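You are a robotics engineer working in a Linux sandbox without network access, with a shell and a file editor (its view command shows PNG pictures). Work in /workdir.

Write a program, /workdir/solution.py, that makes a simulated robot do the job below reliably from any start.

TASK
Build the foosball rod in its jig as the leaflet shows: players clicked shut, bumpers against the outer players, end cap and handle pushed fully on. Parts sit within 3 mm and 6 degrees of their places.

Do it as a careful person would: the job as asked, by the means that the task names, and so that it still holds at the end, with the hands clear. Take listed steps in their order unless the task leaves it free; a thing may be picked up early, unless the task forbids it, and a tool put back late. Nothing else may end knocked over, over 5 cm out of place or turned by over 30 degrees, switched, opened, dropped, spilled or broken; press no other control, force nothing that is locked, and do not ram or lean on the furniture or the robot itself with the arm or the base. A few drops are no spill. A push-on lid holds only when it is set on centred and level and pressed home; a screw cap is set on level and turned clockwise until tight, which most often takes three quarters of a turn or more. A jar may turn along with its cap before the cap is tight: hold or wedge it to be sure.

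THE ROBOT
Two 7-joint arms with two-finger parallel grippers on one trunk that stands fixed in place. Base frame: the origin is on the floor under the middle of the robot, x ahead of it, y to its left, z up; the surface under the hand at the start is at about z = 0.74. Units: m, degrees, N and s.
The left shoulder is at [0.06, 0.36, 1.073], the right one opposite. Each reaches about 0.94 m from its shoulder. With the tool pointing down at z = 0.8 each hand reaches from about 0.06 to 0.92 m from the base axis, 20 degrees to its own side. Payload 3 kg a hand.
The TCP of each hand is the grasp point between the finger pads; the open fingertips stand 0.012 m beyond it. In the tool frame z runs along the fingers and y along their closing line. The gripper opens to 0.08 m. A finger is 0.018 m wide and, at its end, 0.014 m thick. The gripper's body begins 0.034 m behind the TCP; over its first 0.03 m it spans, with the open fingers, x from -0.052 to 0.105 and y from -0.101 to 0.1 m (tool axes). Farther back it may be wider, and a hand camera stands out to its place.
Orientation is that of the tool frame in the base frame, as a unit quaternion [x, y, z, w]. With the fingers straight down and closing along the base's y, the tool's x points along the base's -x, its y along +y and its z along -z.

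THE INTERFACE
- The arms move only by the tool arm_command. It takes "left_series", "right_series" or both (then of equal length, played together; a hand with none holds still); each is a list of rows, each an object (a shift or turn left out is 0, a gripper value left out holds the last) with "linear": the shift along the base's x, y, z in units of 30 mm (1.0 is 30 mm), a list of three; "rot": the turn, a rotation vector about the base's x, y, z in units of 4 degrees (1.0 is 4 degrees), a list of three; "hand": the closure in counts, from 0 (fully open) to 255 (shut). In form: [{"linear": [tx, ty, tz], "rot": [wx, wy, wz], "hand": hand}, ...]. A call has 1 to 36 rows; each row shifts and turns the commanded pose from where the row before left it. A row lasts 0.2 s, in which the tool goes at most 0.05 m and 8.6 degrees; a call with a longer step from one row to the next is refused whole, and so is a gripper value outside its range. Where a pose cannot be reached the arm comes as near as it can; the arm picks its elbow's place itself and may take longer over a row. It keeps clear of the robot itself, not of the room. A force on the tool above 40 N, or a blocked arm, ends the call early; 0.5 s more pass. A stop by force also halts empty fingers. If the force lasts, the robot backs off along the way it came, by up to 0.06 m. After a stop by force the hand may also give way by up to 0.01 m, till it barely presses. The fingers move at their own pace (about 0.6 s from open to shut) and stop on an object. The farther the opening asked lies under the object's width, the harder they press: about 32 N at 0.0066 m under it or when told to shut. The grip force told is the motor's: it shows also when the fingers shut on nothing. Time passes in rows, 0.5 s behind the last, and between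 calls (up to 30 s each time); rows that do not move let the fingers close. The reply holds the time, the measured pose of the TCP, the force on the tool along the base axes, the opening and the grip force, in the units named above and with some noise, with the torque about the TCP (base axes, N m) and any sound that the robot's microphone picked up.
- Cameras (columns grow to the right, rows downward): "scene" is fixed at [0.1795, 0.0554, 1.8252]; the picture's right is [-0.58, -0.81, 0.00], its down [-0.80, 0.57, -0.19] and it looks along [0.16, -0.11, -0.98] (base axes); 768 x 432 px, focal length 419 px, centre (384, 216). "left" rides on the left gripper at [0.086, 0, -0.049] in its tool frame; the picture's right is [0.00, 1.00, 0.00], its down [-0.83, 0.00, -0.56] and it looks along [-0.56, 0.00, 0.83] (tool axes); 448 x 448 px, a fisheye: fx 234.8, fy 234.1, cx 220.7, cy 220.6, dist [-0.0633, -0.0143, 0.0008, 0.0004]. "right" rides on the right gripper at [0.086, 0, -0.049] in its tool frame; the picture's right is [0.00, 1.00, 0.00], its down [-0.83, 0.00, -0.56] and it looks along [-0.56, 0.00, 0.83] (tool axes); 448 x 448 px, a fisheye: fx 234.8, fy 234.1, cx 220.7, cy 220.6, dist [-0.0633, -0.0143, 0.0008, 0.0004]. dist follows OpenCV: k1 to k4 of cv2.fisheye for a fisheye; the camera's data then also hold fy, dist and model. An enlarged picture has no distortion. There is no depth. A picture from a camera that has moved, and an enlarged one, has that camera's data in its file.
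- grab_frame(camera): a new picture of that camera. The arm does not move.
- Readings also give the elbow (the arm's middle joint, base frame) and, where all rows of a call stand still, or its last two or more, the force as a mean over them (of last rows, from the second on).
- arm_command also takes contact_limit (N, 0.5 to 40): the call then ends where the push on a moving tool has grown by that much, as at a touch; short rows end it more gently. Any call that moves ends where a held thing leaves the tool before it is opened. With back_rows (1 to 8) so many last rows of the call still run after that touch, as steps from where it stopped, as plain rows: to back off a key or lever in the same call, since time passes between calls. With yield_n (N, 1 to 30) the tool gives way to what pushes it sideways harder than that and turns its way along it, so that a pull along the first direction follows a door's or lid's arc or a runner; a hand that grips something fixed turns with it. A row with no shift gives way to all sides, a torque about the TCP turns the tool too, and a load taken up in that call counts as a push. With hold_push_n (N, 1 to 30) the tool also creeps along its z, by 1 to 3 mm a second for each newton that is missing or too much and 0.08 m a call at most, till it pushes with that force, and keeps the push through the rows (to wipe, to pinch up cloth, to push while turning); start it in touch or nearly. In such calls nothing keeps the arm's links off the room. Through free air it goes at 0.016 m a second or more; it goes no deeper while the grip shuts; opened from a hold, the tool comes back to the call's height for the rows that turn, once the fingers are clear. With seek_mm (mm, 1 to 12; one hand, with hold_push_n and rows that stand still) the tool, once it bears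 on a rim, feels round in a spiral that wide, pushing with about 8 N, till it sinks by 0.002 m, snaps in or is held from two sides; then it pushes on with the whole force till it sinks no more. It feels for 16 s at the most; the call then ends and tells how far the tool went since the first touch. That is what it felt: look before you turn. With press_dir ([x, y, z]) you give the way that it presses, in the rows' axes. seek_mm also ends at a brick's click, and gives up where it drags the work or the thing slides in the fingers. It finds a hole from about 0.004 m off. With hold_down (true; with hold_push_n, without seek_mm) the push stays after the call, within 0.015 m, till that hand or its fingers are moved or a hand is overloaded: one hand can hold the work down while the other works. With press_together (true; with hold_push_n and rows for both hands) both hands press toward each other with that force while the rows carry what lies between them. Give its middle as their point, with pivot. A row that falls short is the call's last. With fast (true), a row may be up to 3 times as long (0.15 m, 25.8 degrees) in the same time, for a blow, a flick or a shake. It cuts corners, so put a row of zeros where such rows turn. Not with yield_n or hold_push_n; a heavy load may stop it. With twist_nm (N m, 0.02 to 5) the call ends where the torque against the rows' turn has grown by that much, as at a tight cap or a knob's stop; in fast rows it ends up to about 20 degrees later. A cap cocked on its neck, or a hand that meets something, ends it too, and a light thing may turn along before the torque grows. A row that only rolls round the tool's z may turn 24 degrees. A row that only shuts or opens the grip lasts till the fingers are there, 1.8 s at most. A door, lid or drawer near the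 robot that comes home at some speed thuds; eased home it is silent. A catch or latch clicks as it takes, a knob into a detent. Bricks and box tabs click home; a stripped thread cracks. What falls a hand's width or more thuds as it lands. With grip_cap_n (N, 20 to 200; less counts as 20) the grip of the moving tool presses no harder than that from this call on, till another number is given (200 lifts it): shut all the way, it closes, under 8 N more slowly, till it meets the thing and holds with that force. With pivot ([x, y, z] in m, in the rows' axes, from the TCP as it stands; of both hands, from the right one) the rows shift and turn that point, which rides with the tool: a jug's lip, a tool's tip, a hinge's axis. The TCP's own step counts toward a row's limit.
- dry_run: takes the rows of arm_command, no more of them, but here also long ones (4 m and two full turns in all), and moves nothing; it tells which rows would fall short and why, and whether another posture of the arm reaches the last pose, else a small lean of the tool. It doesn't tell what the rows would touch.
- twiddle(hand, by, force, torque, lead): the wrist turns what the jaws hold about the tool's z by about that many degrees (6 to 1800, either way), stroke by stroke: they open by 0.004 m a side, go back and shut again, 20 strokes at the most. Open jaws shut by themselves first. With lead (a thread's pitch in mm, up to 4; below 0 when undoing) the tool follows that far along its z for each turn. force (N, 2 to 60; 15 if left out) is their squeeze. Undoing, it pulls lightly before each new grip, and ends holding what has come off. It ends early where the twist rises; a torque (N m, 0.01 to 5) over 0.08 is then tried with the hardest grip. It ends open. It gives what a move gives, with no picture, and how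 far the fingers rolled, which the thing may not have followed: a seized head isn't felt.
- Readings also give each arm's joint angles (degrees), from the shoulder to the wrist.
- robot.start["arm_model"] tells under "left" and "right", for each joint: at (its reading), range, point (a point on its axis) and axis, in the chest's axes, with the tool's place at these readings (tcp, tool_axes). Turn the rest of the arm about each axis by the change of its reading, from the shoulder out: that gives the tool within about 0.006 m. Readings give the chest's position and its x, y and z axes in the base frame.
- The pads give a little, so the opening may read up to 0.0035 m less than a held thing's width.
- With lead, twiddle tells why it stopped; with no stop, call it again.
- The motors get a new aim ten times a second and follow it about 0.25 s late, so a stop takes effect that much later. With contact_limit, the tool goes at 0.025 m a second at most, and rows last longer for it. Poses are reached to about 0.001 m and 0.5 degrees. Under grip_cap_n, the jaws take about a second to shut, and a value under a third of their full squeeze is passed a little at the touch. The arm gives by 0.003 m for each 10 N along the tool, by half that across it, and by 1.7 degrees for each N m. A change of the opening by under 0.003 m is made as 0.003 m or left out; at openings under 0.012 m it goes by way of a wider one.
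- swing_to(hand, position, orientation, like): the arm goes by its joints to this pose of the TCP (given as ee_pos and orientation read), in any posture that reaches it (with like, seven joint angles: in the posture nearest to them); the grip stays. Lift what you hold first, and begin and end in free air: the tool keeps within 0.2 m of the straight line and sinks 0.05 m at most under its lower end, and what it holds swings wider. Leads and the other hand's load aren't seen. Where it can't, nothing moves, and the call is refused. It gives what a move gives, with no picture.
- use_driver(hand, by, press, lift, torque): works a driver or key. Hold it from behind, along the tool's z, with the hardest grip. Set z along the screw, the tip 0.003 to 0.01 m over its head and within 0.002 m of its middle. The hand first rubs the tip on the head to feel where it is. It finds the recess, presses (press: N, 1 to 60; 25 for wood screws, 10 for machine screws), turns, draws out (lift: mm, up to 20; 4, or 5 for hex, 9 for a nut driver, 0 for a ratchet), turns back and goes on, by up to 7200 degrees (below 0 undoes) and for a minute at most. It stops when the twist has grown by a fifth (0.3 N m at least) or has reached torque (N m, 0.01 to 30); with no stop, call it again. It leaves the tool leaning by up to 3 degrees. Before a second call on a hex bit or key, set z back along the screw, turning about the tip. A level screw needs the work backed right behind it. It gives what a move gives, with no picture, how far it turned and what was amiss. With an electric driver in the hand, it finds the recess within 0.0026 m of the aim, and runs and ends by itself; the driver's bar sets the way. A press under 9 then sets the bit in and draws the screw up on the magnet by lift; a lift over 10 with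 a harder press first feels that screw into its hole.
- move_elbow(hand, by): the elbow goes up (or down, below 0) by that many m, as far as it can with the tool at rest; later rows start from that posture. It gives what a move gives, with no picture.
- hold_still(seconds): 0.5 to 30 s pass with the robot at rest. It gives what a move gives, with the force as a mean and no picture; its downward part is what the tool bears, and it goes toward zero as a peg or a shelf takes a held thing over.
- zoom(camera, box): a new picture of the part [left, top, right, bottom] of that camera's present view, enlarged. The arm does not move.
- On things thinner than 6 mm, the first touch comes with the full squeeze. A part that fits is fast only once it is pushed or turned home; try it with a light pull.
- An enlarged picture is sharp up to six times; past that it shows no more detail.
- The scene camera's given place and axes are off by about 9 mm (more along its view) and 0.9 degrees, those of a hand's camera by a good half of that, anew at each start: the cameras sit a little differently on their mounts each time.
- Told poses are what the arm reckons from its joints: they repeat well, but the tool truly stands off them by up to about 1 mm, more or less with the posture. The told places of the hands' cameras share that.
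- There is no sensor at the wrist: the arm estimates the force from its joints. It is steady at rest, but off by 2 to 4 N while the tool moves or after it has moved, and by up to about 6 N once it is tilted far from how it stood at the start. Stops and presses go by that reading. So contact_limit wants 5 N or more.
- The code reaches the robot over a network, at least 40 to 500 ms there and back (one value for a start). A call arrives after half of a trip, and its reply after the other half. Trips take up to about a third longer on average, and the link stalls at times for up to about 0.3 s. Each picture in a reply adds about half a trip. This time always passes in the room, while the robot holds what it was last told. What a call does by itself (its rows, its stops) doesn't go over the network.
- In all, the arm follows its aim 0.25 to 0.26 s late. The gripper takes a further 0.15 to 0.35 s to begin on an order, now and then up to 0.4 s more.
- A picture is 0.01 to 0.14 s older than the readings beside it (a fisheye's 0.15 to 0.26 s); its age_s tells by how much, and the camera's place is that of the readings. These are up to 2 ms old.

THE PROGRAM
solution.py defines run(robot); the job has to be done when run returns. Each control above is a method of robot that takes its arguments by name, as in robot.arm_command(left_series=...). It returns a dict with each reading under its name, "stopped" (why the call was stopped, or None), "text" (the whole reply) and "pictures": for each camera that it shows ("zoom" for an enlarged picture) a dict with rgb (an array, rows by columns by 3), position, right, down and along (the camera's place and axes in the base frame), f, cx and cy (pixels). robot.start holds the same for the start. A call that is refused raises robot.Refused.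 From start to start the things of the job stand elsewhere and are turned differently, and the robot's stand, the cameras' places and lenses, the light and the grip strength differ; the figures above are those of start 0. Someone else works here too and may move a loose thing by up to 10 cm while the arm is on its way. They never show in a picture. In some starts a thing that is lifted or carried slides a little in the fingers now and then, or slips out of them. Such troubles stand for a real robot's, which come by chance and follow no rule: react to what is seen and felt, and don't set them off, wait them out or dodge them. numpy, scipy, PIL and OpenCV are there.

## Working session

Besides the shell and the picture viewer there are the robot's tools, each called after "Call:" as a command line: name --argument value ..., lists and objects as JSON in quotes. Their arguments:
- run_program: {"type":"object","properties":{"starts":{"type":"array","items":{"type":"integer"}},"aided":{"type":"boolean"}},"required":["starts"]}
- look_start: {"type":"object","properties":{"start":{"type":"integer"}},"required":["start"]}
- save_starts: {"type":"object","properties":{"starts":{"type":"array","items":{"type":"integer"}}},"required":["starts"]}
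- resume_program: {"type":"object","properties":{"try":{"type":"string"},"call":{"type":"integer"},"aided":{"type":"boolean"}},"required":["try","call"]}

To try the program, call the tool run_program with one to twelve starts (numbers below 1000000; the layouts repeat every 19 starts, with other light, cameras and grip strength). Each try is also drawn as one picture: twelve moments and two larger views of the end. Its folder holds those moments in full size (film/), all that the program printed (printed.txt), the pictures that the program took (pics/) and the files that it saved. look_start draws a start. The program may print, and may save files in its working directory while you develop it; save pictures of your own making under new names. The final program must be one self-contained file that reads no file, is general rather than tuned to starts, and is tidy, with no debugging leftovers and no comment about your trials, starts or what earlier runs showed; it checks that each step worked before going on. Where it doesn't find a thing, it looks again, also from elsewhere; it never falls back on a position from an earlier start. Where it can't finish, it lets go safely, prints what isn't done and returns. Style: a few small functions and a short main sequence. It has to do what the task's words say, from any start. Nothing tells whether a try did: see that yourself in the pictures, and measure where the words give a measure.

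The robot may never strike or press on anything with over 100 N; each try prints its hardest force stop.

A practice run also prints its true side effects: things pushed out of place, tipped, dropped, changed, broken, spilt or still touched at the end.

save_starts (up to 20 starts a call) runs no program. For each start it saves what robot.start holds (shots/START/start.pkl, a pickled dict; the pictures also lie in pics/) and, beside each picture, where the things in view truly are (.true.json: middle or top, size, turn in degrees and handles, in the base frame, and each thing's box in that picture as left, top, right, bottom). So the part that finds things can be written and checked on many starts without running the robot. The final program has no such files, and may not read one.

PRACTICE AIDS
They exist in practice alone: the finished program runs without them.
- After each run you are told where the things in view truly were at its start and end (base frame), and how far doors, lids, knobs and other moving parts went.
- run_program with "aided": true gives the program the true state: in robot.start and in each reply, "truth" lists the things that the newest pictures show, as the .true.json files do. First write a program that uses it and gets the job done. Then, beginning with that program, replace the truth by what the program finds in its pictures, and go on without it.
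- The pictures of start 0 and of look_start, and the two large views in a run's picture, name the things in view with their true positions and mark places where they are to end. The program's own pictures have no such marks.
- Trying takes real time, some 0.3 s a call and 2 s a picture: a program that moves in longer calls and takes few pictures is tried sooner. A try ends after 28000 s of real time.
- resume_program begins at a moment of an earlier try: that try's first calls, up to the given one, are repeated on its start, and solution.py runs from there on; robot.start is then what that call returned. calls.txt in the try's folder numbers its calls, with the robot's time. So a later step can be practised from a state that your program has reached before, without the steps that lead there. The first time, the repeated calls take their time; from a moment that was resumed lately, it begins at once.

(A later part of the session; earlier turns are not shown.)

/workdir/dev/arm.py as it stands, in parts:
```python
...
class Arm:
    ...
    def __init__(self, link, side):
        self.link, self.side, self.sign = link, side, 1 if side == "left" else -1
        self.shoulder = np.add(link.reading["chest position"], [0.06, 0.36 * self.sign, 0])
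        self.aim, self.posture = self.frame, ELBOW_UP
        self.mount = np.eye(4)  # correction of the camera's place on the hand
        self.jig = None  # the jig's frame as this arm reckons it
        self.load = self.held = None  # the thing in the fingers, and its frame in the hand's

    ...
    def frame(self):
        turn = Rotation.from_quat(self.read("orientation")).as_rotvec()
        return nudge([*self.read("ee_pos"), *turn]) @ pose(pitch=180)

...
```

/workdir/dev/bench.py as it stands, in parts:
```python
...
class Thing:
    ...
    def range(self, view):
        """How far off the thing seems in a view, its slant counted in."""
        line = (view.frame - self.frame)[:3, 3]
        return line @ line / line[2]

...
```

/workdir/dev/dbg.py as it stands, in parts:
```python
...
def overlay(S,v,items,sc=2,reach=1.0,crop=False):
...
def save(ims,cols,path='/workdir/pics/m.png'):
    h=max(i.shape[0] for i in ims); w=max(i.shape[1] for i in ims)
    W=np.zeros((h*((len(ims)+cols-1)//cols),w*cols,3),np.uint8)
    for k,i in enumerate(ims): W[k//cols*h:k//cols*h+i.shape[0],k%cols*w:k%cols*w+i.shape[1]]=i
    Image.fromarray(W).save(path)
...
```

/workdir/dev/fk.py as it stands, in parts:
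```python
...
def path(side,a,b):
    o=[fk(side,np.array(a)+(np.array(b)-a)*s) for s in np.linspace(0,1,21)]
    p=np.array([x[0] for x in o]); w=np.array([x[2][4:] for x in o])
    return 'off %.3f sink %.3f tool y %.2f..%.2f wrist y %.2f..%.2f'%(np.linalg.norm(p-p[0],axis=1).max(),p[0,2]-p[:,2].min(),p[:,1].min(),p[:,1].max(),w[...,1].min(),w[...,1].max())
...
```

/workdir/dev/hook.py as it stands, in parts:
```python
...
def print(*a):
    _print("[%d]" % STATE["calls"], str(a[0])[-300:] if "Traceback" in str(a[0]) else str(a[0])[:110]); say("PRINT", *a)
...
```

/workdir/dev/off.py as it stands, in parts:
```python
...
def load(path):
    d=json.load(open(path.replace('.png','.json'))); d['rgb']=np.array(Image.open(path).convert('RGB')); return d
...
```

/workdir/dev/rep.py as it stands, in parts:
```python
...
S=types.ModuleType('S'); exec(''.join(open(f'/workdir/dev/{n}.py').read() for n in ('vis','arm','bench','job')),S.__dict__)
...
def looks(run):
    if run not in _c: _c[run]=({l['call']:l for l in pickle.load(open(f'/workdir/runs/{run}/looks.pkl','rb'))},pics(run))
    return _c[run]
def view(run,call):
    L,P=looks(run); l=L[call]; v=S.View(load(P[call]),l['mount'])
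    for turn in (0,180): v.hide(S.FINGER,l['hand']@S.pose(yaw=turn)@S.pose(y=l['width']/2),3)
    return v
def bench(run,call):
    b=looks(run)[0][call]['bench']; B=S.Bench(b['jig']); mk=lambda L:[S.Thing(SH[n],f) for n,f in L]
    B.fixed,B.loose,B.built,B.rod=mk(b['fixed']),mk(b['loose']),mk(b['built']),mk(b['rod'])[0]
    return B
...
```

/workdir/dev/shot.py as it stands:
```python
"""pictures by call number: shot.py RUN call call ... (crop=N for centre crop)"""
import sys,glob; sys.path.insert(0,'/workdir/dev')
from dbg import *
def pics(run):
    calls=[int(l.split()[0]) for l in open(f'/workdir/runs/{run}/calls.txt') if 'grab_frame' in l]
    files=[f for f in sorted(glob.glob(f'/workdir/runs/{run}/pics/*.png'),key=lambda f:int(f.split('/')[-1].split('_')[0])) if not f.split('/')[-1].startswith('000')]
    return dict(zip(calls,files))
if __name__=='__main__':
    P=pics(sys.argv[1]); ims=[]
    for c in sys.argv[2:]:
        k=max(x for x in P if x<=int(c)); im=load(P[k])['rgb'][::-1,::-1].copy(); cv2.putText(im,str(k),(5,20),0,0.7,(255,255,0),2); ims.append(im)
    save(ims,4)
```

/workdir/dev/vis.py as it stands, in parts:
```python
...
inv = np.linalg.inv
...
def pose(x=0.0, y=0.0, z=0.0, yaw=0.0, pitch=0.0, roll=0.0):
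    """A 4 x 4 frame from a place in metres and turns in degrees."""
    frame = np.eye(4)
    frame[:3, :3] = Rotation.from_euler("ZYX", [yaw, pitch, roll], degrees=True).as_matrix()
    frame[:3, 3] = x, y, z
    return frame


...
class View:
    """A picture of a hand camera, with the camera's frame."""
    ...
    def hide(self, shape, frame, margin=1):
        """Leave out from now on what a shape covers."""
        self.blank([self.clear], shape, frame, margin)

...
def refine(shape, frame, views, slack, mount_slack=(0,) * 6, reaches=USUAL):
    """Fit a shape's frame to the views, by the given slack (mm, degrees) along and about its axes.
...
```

```bash
cd /workdir && python - <<'EOF'
import sys; sys.path.insert(0,'/workdir/dev')
from shot import *
P=pics('085_start1006'); ims=[]
for c in (218,219,231,232,537,538):
    d=load(P[c]); im=cv2.resize(d['rgb'][::-1,::-1],None,fx=1.4,fy=1.4,interpolation=cv2.INTER_CUBIC); cv2.putText(im,str(c),(5,20),0,0.7,(255,255,0),2); ims.append(im)
save(ims,3)
for c in [k for k in P if 217<k<300]+[537,538]: d=load(P[c]); print(c,P[c].split('_')[-1],d['position'],d['right'])
EOF
```

```text
218 left.png [0.7832, 0.2775, 0.8592] [0.9954, -0.096, 0.0046]
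219 right.png [0.7126, -0.45, 0.8608] [-0.9952, 0.0981, -0.0019]
231 left.png [0.6092, 0.2162, 0.8458] [1.0, 0.0012, 0.0021]
232 right.png [0.6099, -0.5153, 0.8471] [-1.0, 0.0006, 0.0013]
236 left.png [0.6087, 0.2127, 0.8456] [1.0, 0.0008, 0.0021]
237 right.png [0.6092, -0.5191, 0.8462] [-1.0, 0.0006, 0.0012]
241 left.png [0.6086, 0.2083, 0.8459] [1.0, 0.0041, 0.002]
242 right.png [0.6105, -0.5233, 0.8466] [-1.0, -0.0023, 0.0072]
246 left.png [0.6089, 0.2078, 0.8466] [1.0, 0.004, -0.0028]
247 right.png [0.6093, -0.5238, 0.8472] [-1.0, -0.0017, 0.0071]
251 left.png [0.6091, 0.204, 0.8465] [1.0, 0.0032, -0.0061]
252 right.png [0.6107, -0.5277, 0.847] [-0.9999, -0.0024, 0.0155]
257 left.png [0.6097, 0.2059, 0.847] [1.0, 0.0062, -0.0082]
258 right.png [0.611, -0.5252, 0.8483] [-0.9999, -0.0011, 0.0119]
262 left.png [0.6095, 0.2057, 0.8477] [1.0, 0.0054, -0.0027]
263 right.png [0.6098, -0.5256, 0.8476] [-1.0, -0.0037, 0.0049]
267 left.png [0.6087, 0.2046, 0.8471] [1.0, 0.0063, -0.0037]
268 right.png [0.6102, -0.5265, 0.8486] [-1.0, -0.0017, 0.0096]
272 left.png [0.6091, 0.2074, 0.8467] [1.0, 0.0062, -0.0076]
273 right.png [0.6097, -0.5242, 0.8472] [-0.9999, -0.0004, 0.012]
277 left.png [0.6089, 0.2035, 0.8467] [0.9999, 0.0073, -0.008]
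278 right.png [0.6104, -0.5286, 0.8462] [-0.9999, -0.0006, 0.0115]
283 left.png [0.6097, 0.2049, 0.8461] [1.0, 0.0061, -0.0075]
284 right.png [0.6097, -0.5267, 0.845] [-1.0, 0.0006, 0.0098]
288 left.png [0.6096, 0.2058, 0.846] [0.9999, 0.0021, -0.0114]
289 right.png [0.6099, -0.5259, 0.8452] [-1.0, 0.0039, 0.0021]
293 left.png [0.609, 0.205, 0.8459] [0.9999, 0.003, -0.0146]
294 right.png [0.6101, -0.5266, 0.8457] [-1.0, 0.0044, 0.004]
298 left.png [0.61, 0.2058, 0.845] [0.9999, 0.0007, -0.0137]
299 right.png [0.6089, -0.526, 0.846] [-1.0, 0.0021, -0.001]
537 left.png [0.6114, 0.2042, 0.8385] [0.9986, 0.0069, -0.0533]
538 right.png [0.6084, -0.5272, 0.8572] [-0.9999, -0.0052, -0.008]
```

View /workdir/pics/m.png

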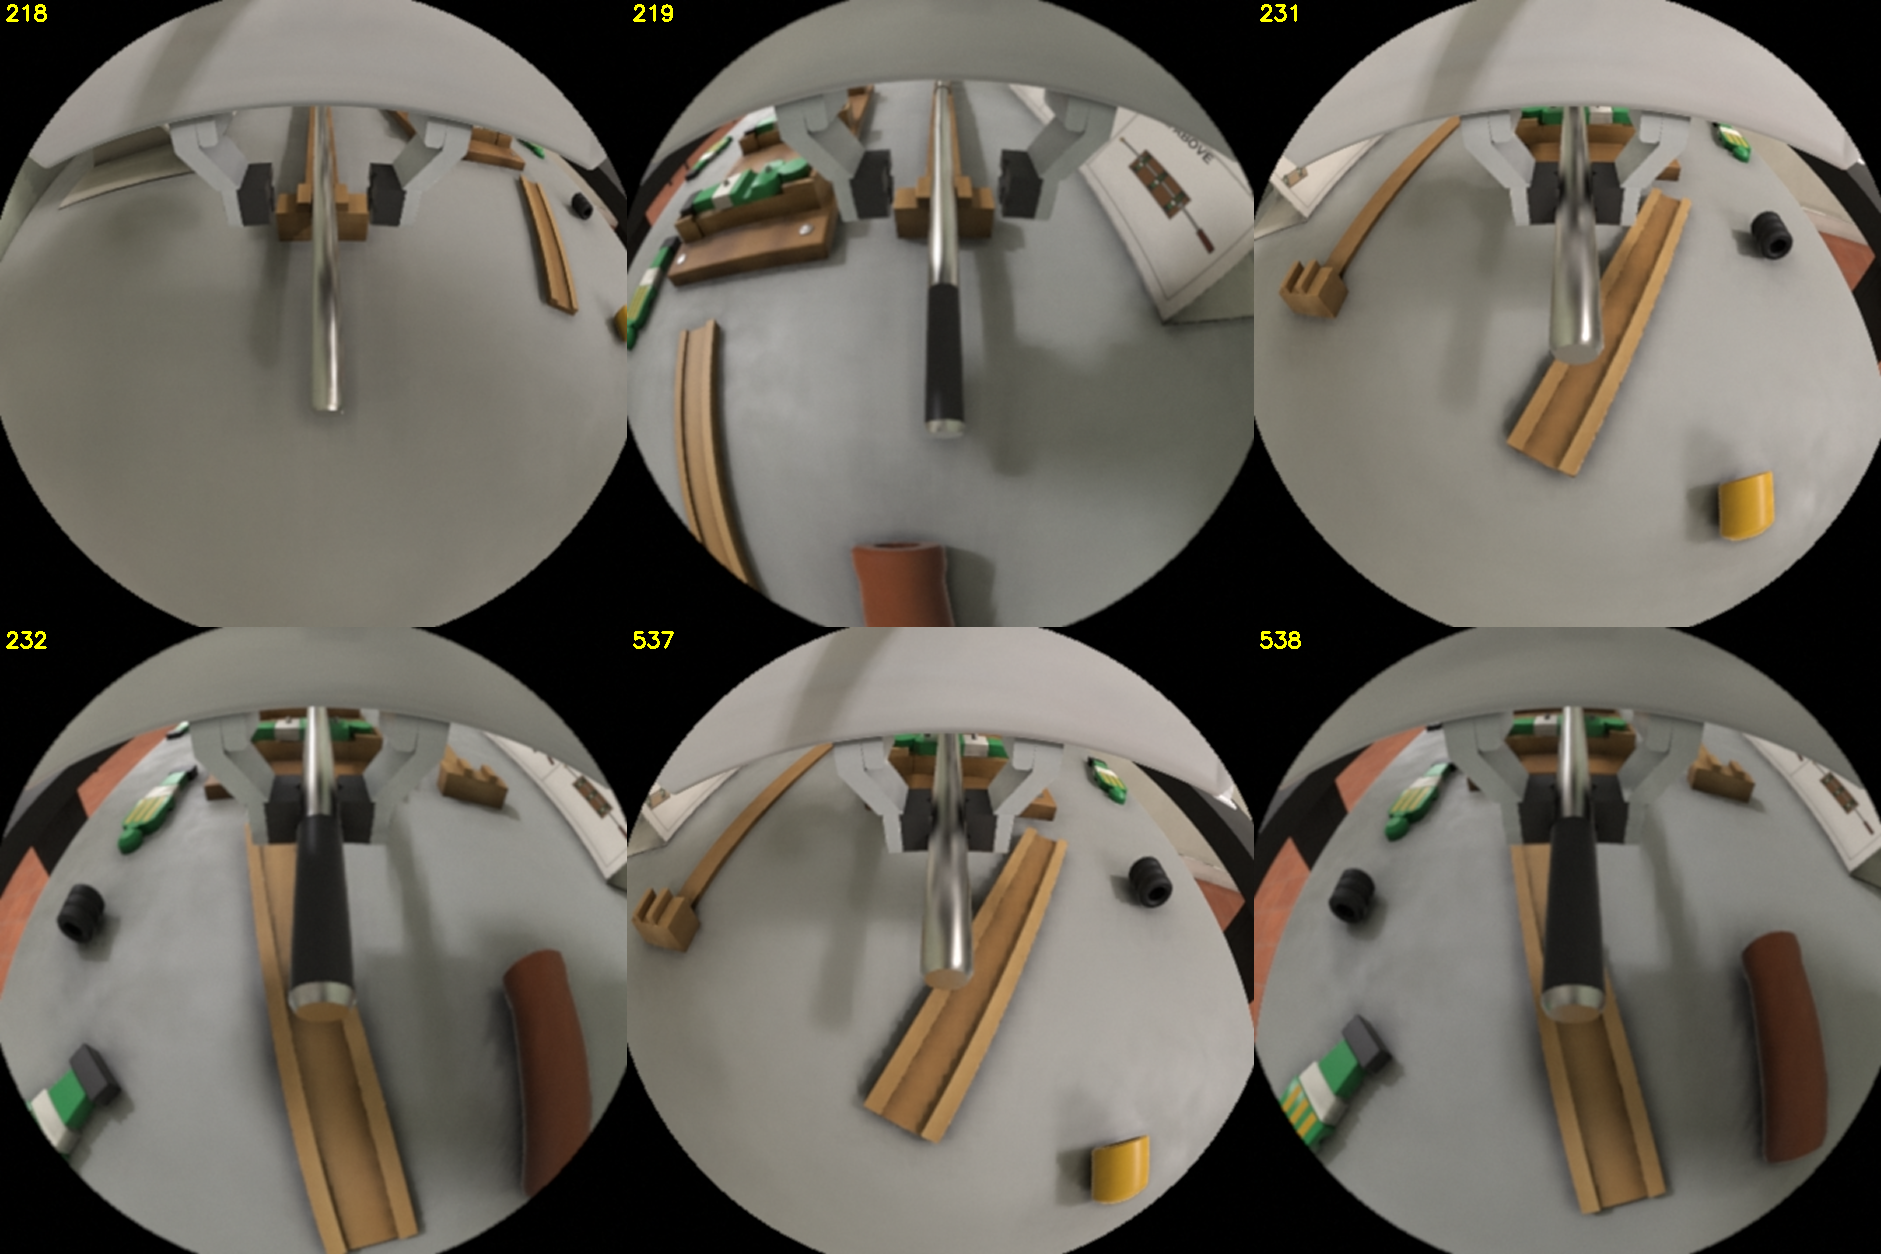

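```bash
cd /workdir && cat > dev/replay.py <<'EOF'
"""offline views of a run without hooks: mounts from its calibration pictures"""
import sys; sys.path.insert(0,'/workdir/dev')
from rep import *
def hand_of(d):
    C=S.View(d,np.eye(4)).frame
    cam=np.eye(4); cam[:3,:3]=np.array([[0,1,0],[-0.83,0,-0.56],[-0.56,0,0.83]]).T/np.array([1,np.hypot(.83,.56),np.hypot(.83,.56)]); cam[:3,3]=0.086,0,-0.049
    return C@S.inv(cam)@S.pose(pitch=180)
def look(P,c,mount,width):
    d=load(P[c]); v=S.View(d,mount); H=hand_of(d)
    for t in (0,180): v.hide(S.FINGER,H@S.pose(yaw=t)@S.pose(y=width/2),3)
    return v,H
def calib(P,calls,jig):
    mount=np.eye(4); V=[look(P,c,mount,0.08)[0] for c in calls]
    for reaches in ((12,9,6,4,3),S.NARROW):
        jig,share,m=S.refine(S.JIG,jig,V,(20,20,0,0,0,3),(5,5,5,.6,.6,.6),reaches); mount=mount@m
        for v in V: v.frame=v.frame@m
    return jig,mount,share
EOF
python - <<'EOF'
import sys; sys.path.insert(0,'/workdir/dev')
from replay import *
P=pics('085_start1006'); print([(c,P[c].split('_')[-1][0]) for c in P if c<45])
cal={'l':calib(P,(8,10,12,14,16),S.pose(.61,-.15,.74)),'r':calib(P,(19,21,23,25,27,29),S.pose(.61,-.15,.74))}
for k in cal: print(k,six(cal[k][0]),six(cal[k][1]),cal[k][2])
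ims=[]
for c,k in ((231,'l'),(232,'r'),(236,'l'),(237,'r'),(241,'l'),(242,'r')):
    jig,mount,_=cal[k]; v,H=look(P,c,mount,0.012); sg=1 if k=='l' else -1
    hold=S.pose(0,sg*.28,0)@S.pose(z=.0035,yaw=-90*sg); rod=H@S.inv(hold)
    out=[]
    for dy in (0,-4,4):
        f,sh,_=S.refine(S.ROD,rod@S.pose(y=dy/1000),[v],(1,4,0,0,0,0.2)); out.append((six(S.inv(rod)@f)[[0,1,3]],round(sh,2)))
    for y in (-130,0,130): v.hide(S.BACK,jig@S.pose(0,y/1000,S.FLOOR))
    v2=v; v2.hide(S.ROD,rod); j,sj,_=S.refine(S.JIG,jig,[v2],(2,2,1,0,0,.3),reaches=S.NARROW)
    print(c,k,'rod',six(rod)[:4],out,'jig d',six(S.inv(jig)@j)[:4],round(sj,2))
    v,_=look(P,c,mount,0.012); ims.append(overlay(S,v,[(S.ROD,rod),(S.JIG,j)],1.4)[::-1,::-1].copy())
save(ims,3)
EOF
grep -h "fit lay_rod\|fit grip_rod" runs/0{65,68,69,7,8}*/log.txt | cut -c1-140 | python -c "
import sys,re,numpy as np
num=lambda s:[float(x) for x in re.findall(r'-?\d+\.?\d*',s)]
L=[l for l in sys.stdin if 'err' in l]
for w in ('grip_rod','lay_rod'):
  R=np.array([num(l.split(' d ')[1])[:6]+num(l.split('share')[1])[:4] for l in L if w in l]); print(w,len(R))
  for k,n in ((1,'d y'),(6,'share'),(8,'err y')): print(' ',n,np.percentile(R[:,k],[0,1,10,50,90,99,100]).round(2))"
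```

```text
[(5, 'l'), (8, 'l'), (10, 'l'), (12, 'l'), (14, 'l'), (16, 'l'), (19, 'r'), (21, 'r'), (23, 'r'), (25, 'r'), (27, 'r'), (29, 'r'), (31, 'r'), (33, 'r'), (35, 'r'), (38, 'l'), (40, 'l'), (42, 'l')]
l [ 609.56 -149.77  740.     -0.12    0.      0.  ] [  2.01   0.18 -15.09  -0.08  -0.19  -0.14] 0.8701275754335558
r [ 609.68 -149.15  740.      0.16    0.      0.  ] [ 0.52  2.18 -0.96  0.08 -0.15  0.53] 0.8312635355740006
231 l rod [ 609.76 -149.98  794.58    0.07] [(array([ 0.16,  6.36, -0.15]), np.float64(0.52)), (array([ 0.15, -7.05, -0.15]), np.float64(0.52)), (array([ 0.16,  6.6 , -0.15]), np.float64(0.52))] jig d [ 0.35 -0.77  0.26 -0.  ] 0.7
232 r rod [ 610.05 -149.09  796.1    -0.03] [(array([-0.47, -0.36,  0.12]), np.float64(0.81)), (array([-0.46, -0.4 ,  0.12]), np.float64(0.81)), (array([-0.5 ,  7.25,  0.13]), np.float64(0.8))] jig d [-0.48  1.25  0.51 -0.03] 0.55
236 l rod [ 609.12 -153.46  794.2     0.05] [(array([ 0.19, -1.69, -0.13]), np.float64(0.53)), (array([ 0.11, -7.04, -0.15]), np.float64(0.51)), (array([ 0.17,  8.03, -0.14]), np.float64(0.51))] jig d [ 0.35 -0.94  0.32  0.  ] 0.68
237 r rod [ 609.34 -152.87  795.33   -0.03] [(array([-0.42, -0.42,  0.11]), np.float64(0.81)), (array([-0.41, -0.44,  0.1 ]), np.float64(0.83)), (array([-0.48,  7.19,  0.12]), np.float64(0.82))] jig d [-0.18  0.79  0.32 -0.02] 0.52
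241 l rod [ 610.23 -157.93  795.03    0.24] [(array([ 0.07, -1.79, -0.12]), np.float64(0.52)), (array([ 0.18, -7.23, -0.08]), np.float64(0.49)), (array([ 0.15, 10.41, -0.1 ]), np.float64(0.49))] jig d [ 0.29 -1.2   0.43  0.01] 0.67
242 r rod [ 609.28 -157.13  795.34    0.13] [(array([ 0.12, -0.44, -0.  ]), np.float64(0.85)), (array([ 0.1 , -0.45,  0.  ]), np.float64(0.85)), (array([0.08, 7.2 , 0.01]), np.float64(0.85))] jig d [-0.04  0.67  0.31 -0.02] 0.45
grip_rod 63
  d y [-2.5  -1.88 -0.7   0.4   1.28  2.41  2.6 ]
  share [0.43 0.43 0.58 0.65 0.7  0.77 0.78]
  err y [-1.6  -1.6  -0.76  0.3   1.16  1.85  2.1 ]
lay_rod 128
  d y [-5.3  -4.97 -2.83 -0.1   1.    2.37  4.3 ]
  share [0.44 0.45 0.62 0.81 0.87 0.92 0.97]
  err y [-5.4  -4.97 -3.2   0.2   1.33  2.05  4.8 ]
```

View /workdir/pics/m.png

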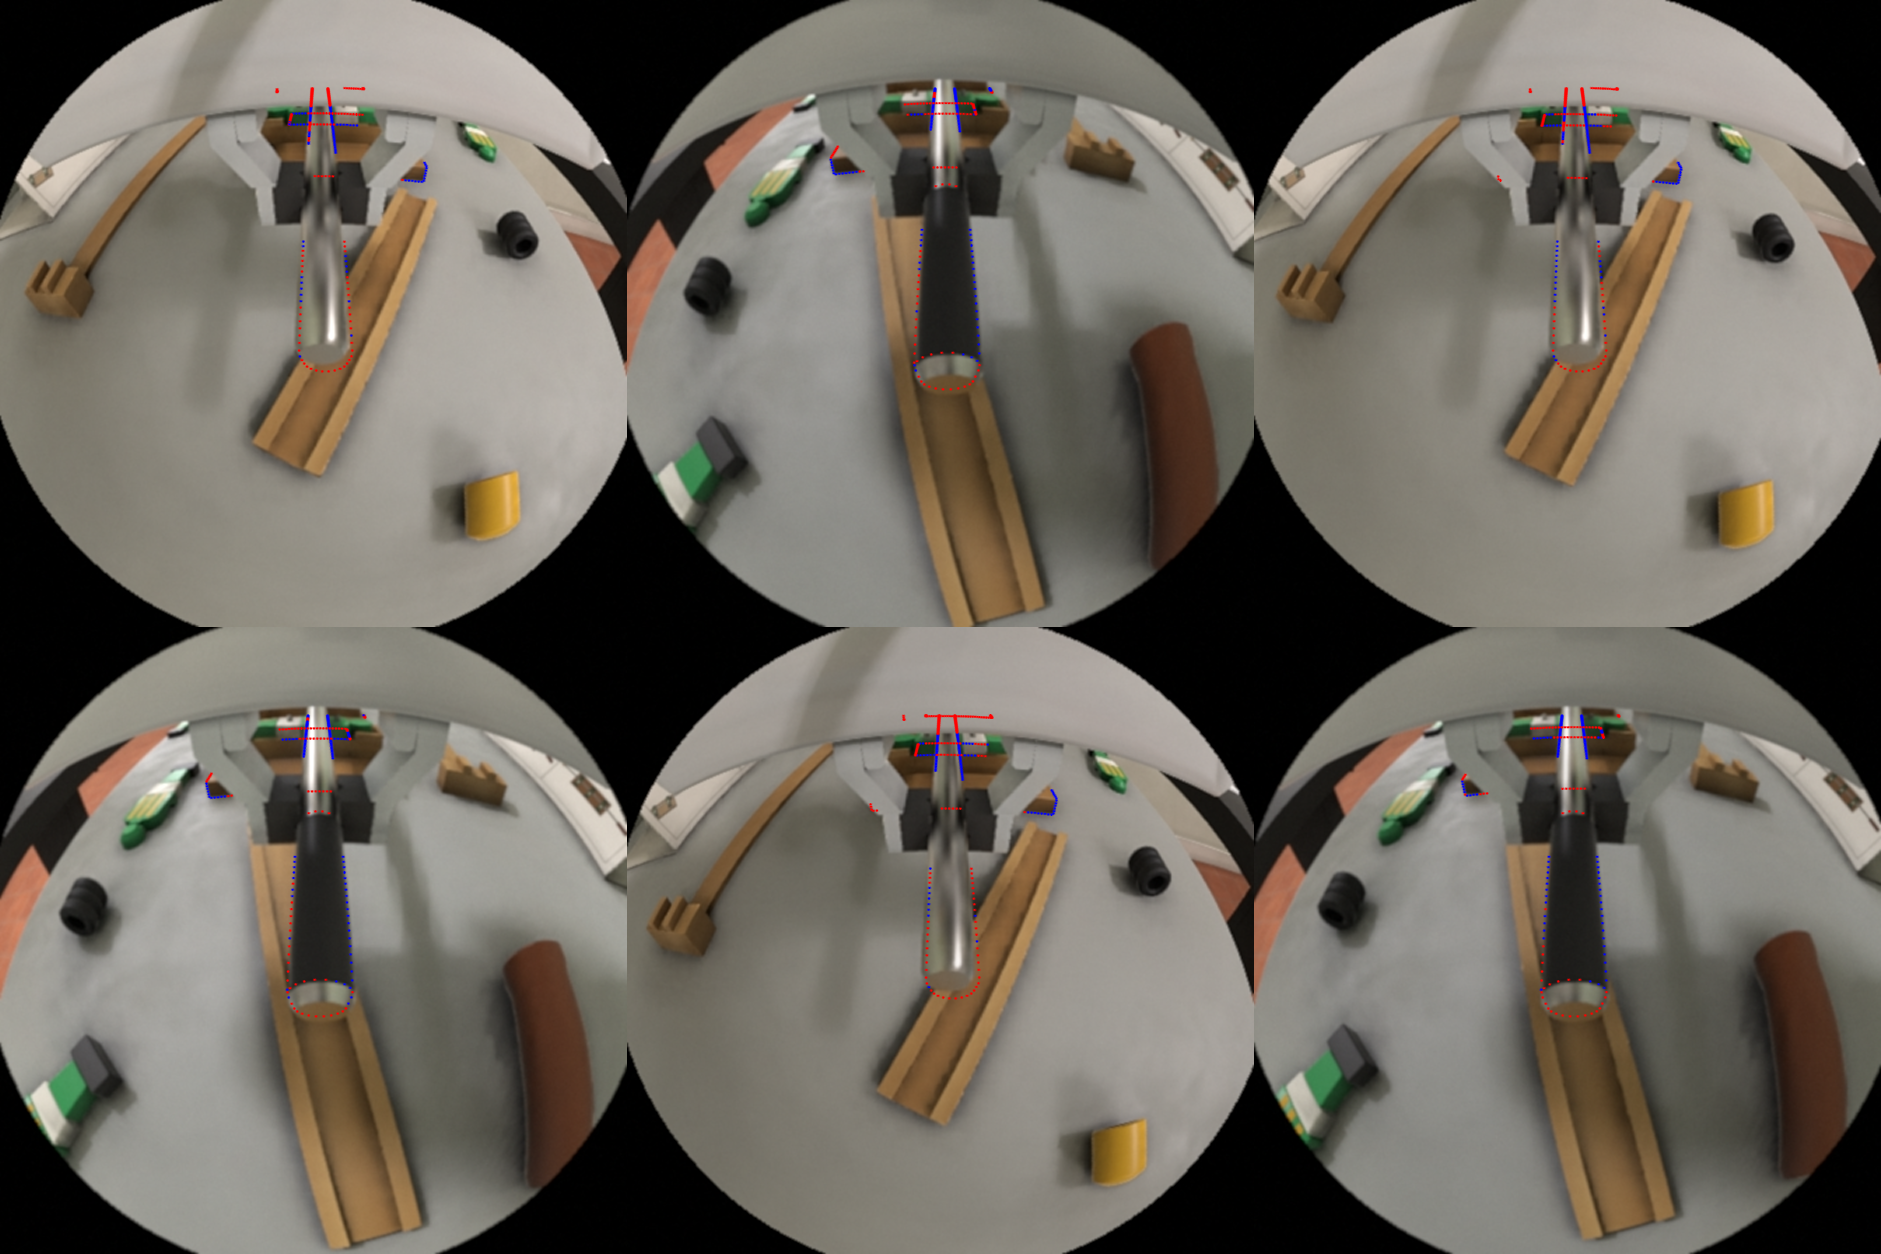

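```bash
cd /workdir && cat > dev/axial.py <<'EOF'
import sys; sys.path.insert(0,'/workdir/dev')
from rep import *
from multiprocessing import Pool
import os
def one(run):
    try: L,P=looks(run)
    except Exception: return None
    cs=[c for c in L if L[c]['who']=='lay_rod'][:2]
    if len(cs)<2 or '111' in run or not L[cs[0]]['truth']: return None
    out=[]
    for c in cs:
        l=L[c]; v=view(run,c); rod=l['hand']@l['load'][1]; B=bench(run,c)
        T=[t for t in l['truth'] if t['name']=='steel rod']
        if not T: return None
        true=T[0]['centre'][1]-round(l['jig'][1,3],2)
        fits=[rod,S.refine(S.ROD,rod,[v],(1,4,0,0,0,.2))[0],S.refine(S.ROD,rod,[v],(1,1.5,0,0,0,.2),reaches=S.NARROW)[0],S.refine(S.ROD,rod,[v],(1,1.5,0,0,0,.2),reaches=(2,1.2,.8))[0]]
        for t in (*B.built,B.rod): v.hide(t.shape,t.frame)
        j=S.refine(S.JIG,l['jig'],[v],(2,2,1,0,0,.3),reaches=S.NARROW)[0]
        out.append([[((S.inv(J)@f)[1,3]-true)*1000 for f in fits] for J in (l['jig'],j)])
    return run,np.array(out)
if __name__=='__main__':
    runs=[os.path.basename(r) for p in ('055','058','065','068','069','07','083','084') for r in sorted(glob.glob(f'/workdir/runs/{p}*'))]
    R=[r for r in Pool(6).map(one,runs) if r]; A=np.array([r[1] for r in R]); print(len(A))
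    for side,a in (('left',A[:,0]),('right',A[:,1]),('mean',A.mean(1))):
        for j in range(2):
            for k,n in enumerate(('grip','now','narrow','narrower')): e=a[:,j,k]; print(side,('cal jig','jig_in')[j],n,'mean %.2f sd %.2f min %.1f max %.1f'%(e.mean(),e.std(),e.min(),e.max()))
EOF
python dev/axial.py
```

```text
80
left cal jig grip mean 0.22 sd 1.01 min -2.4 max 2.2
left cal jig now mean -0.98 sd 1.97 min -5.6 max 5.3
left cal jig narrow mean -0.07 sd 0.96 min -4.0 max 1.7
left cal jig narrower mean 0.04 sd 0.87 min -4.0 max 1.9
left jig_in grip mean 0.96 sd 1.01 min -1.3 max 3.0
left jig_in now mean -0.23 sd 1.98 min -4.8 max 6.0
left jig_in narrow mean 0.68 sd 0.94 min -2.7 max 2.7
left jig_in narrower mean 0.79 sd 0.86 min -2.7 max 3.0
right cal jig grip mean 0.18 sd 0.73 min -1.5 max 1.6
right cal jig now mean 0.36 sd 0.63 min -1.0 max 1.5
right cal jig narrow mean 0.35 sd 0.62 min -1.0 max 1.5
right cal jig narrower mean 0.35 sd 0.62 min -1.0 max 1.5
right jig_in grip mean -0.57 sd 0.73 min -2.5 max 1.0
right jig_in now mean -0.38 sd 0.67 min -1.6 max 1.4
right jig_in narrow mean -0.40 sd 0.66 min -1.6 max 1.1
right jig_in narrower mean -0.40 sd 0.66 min -1.6 max 1.1
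mean cal jig grip mean 0.20 sd 0.74 min -1.7 max 1.7
mean cal jig now mean -0.31 sd 1.07 min -2.9 max 2.7
mean cal jig narrow mean 0.14 sd 0.59 min -1.7 max 1.3
mean cal jig narrower mean 0.19 sd 0.56 min -1.7 max 1.5
mean jig_in grip mean 0.20 sd 0.74 min -1.5 max 1.8
mean jig_in now mean -0.31 sd 1.11 min -2.9 max 2.8
mean jig_in narrow mean 0.14 sd 0.62 min -1.9 max 1.4
mean jig_in narrower mean 0.20 sd 0.59 min -1.4 max 1.8
```

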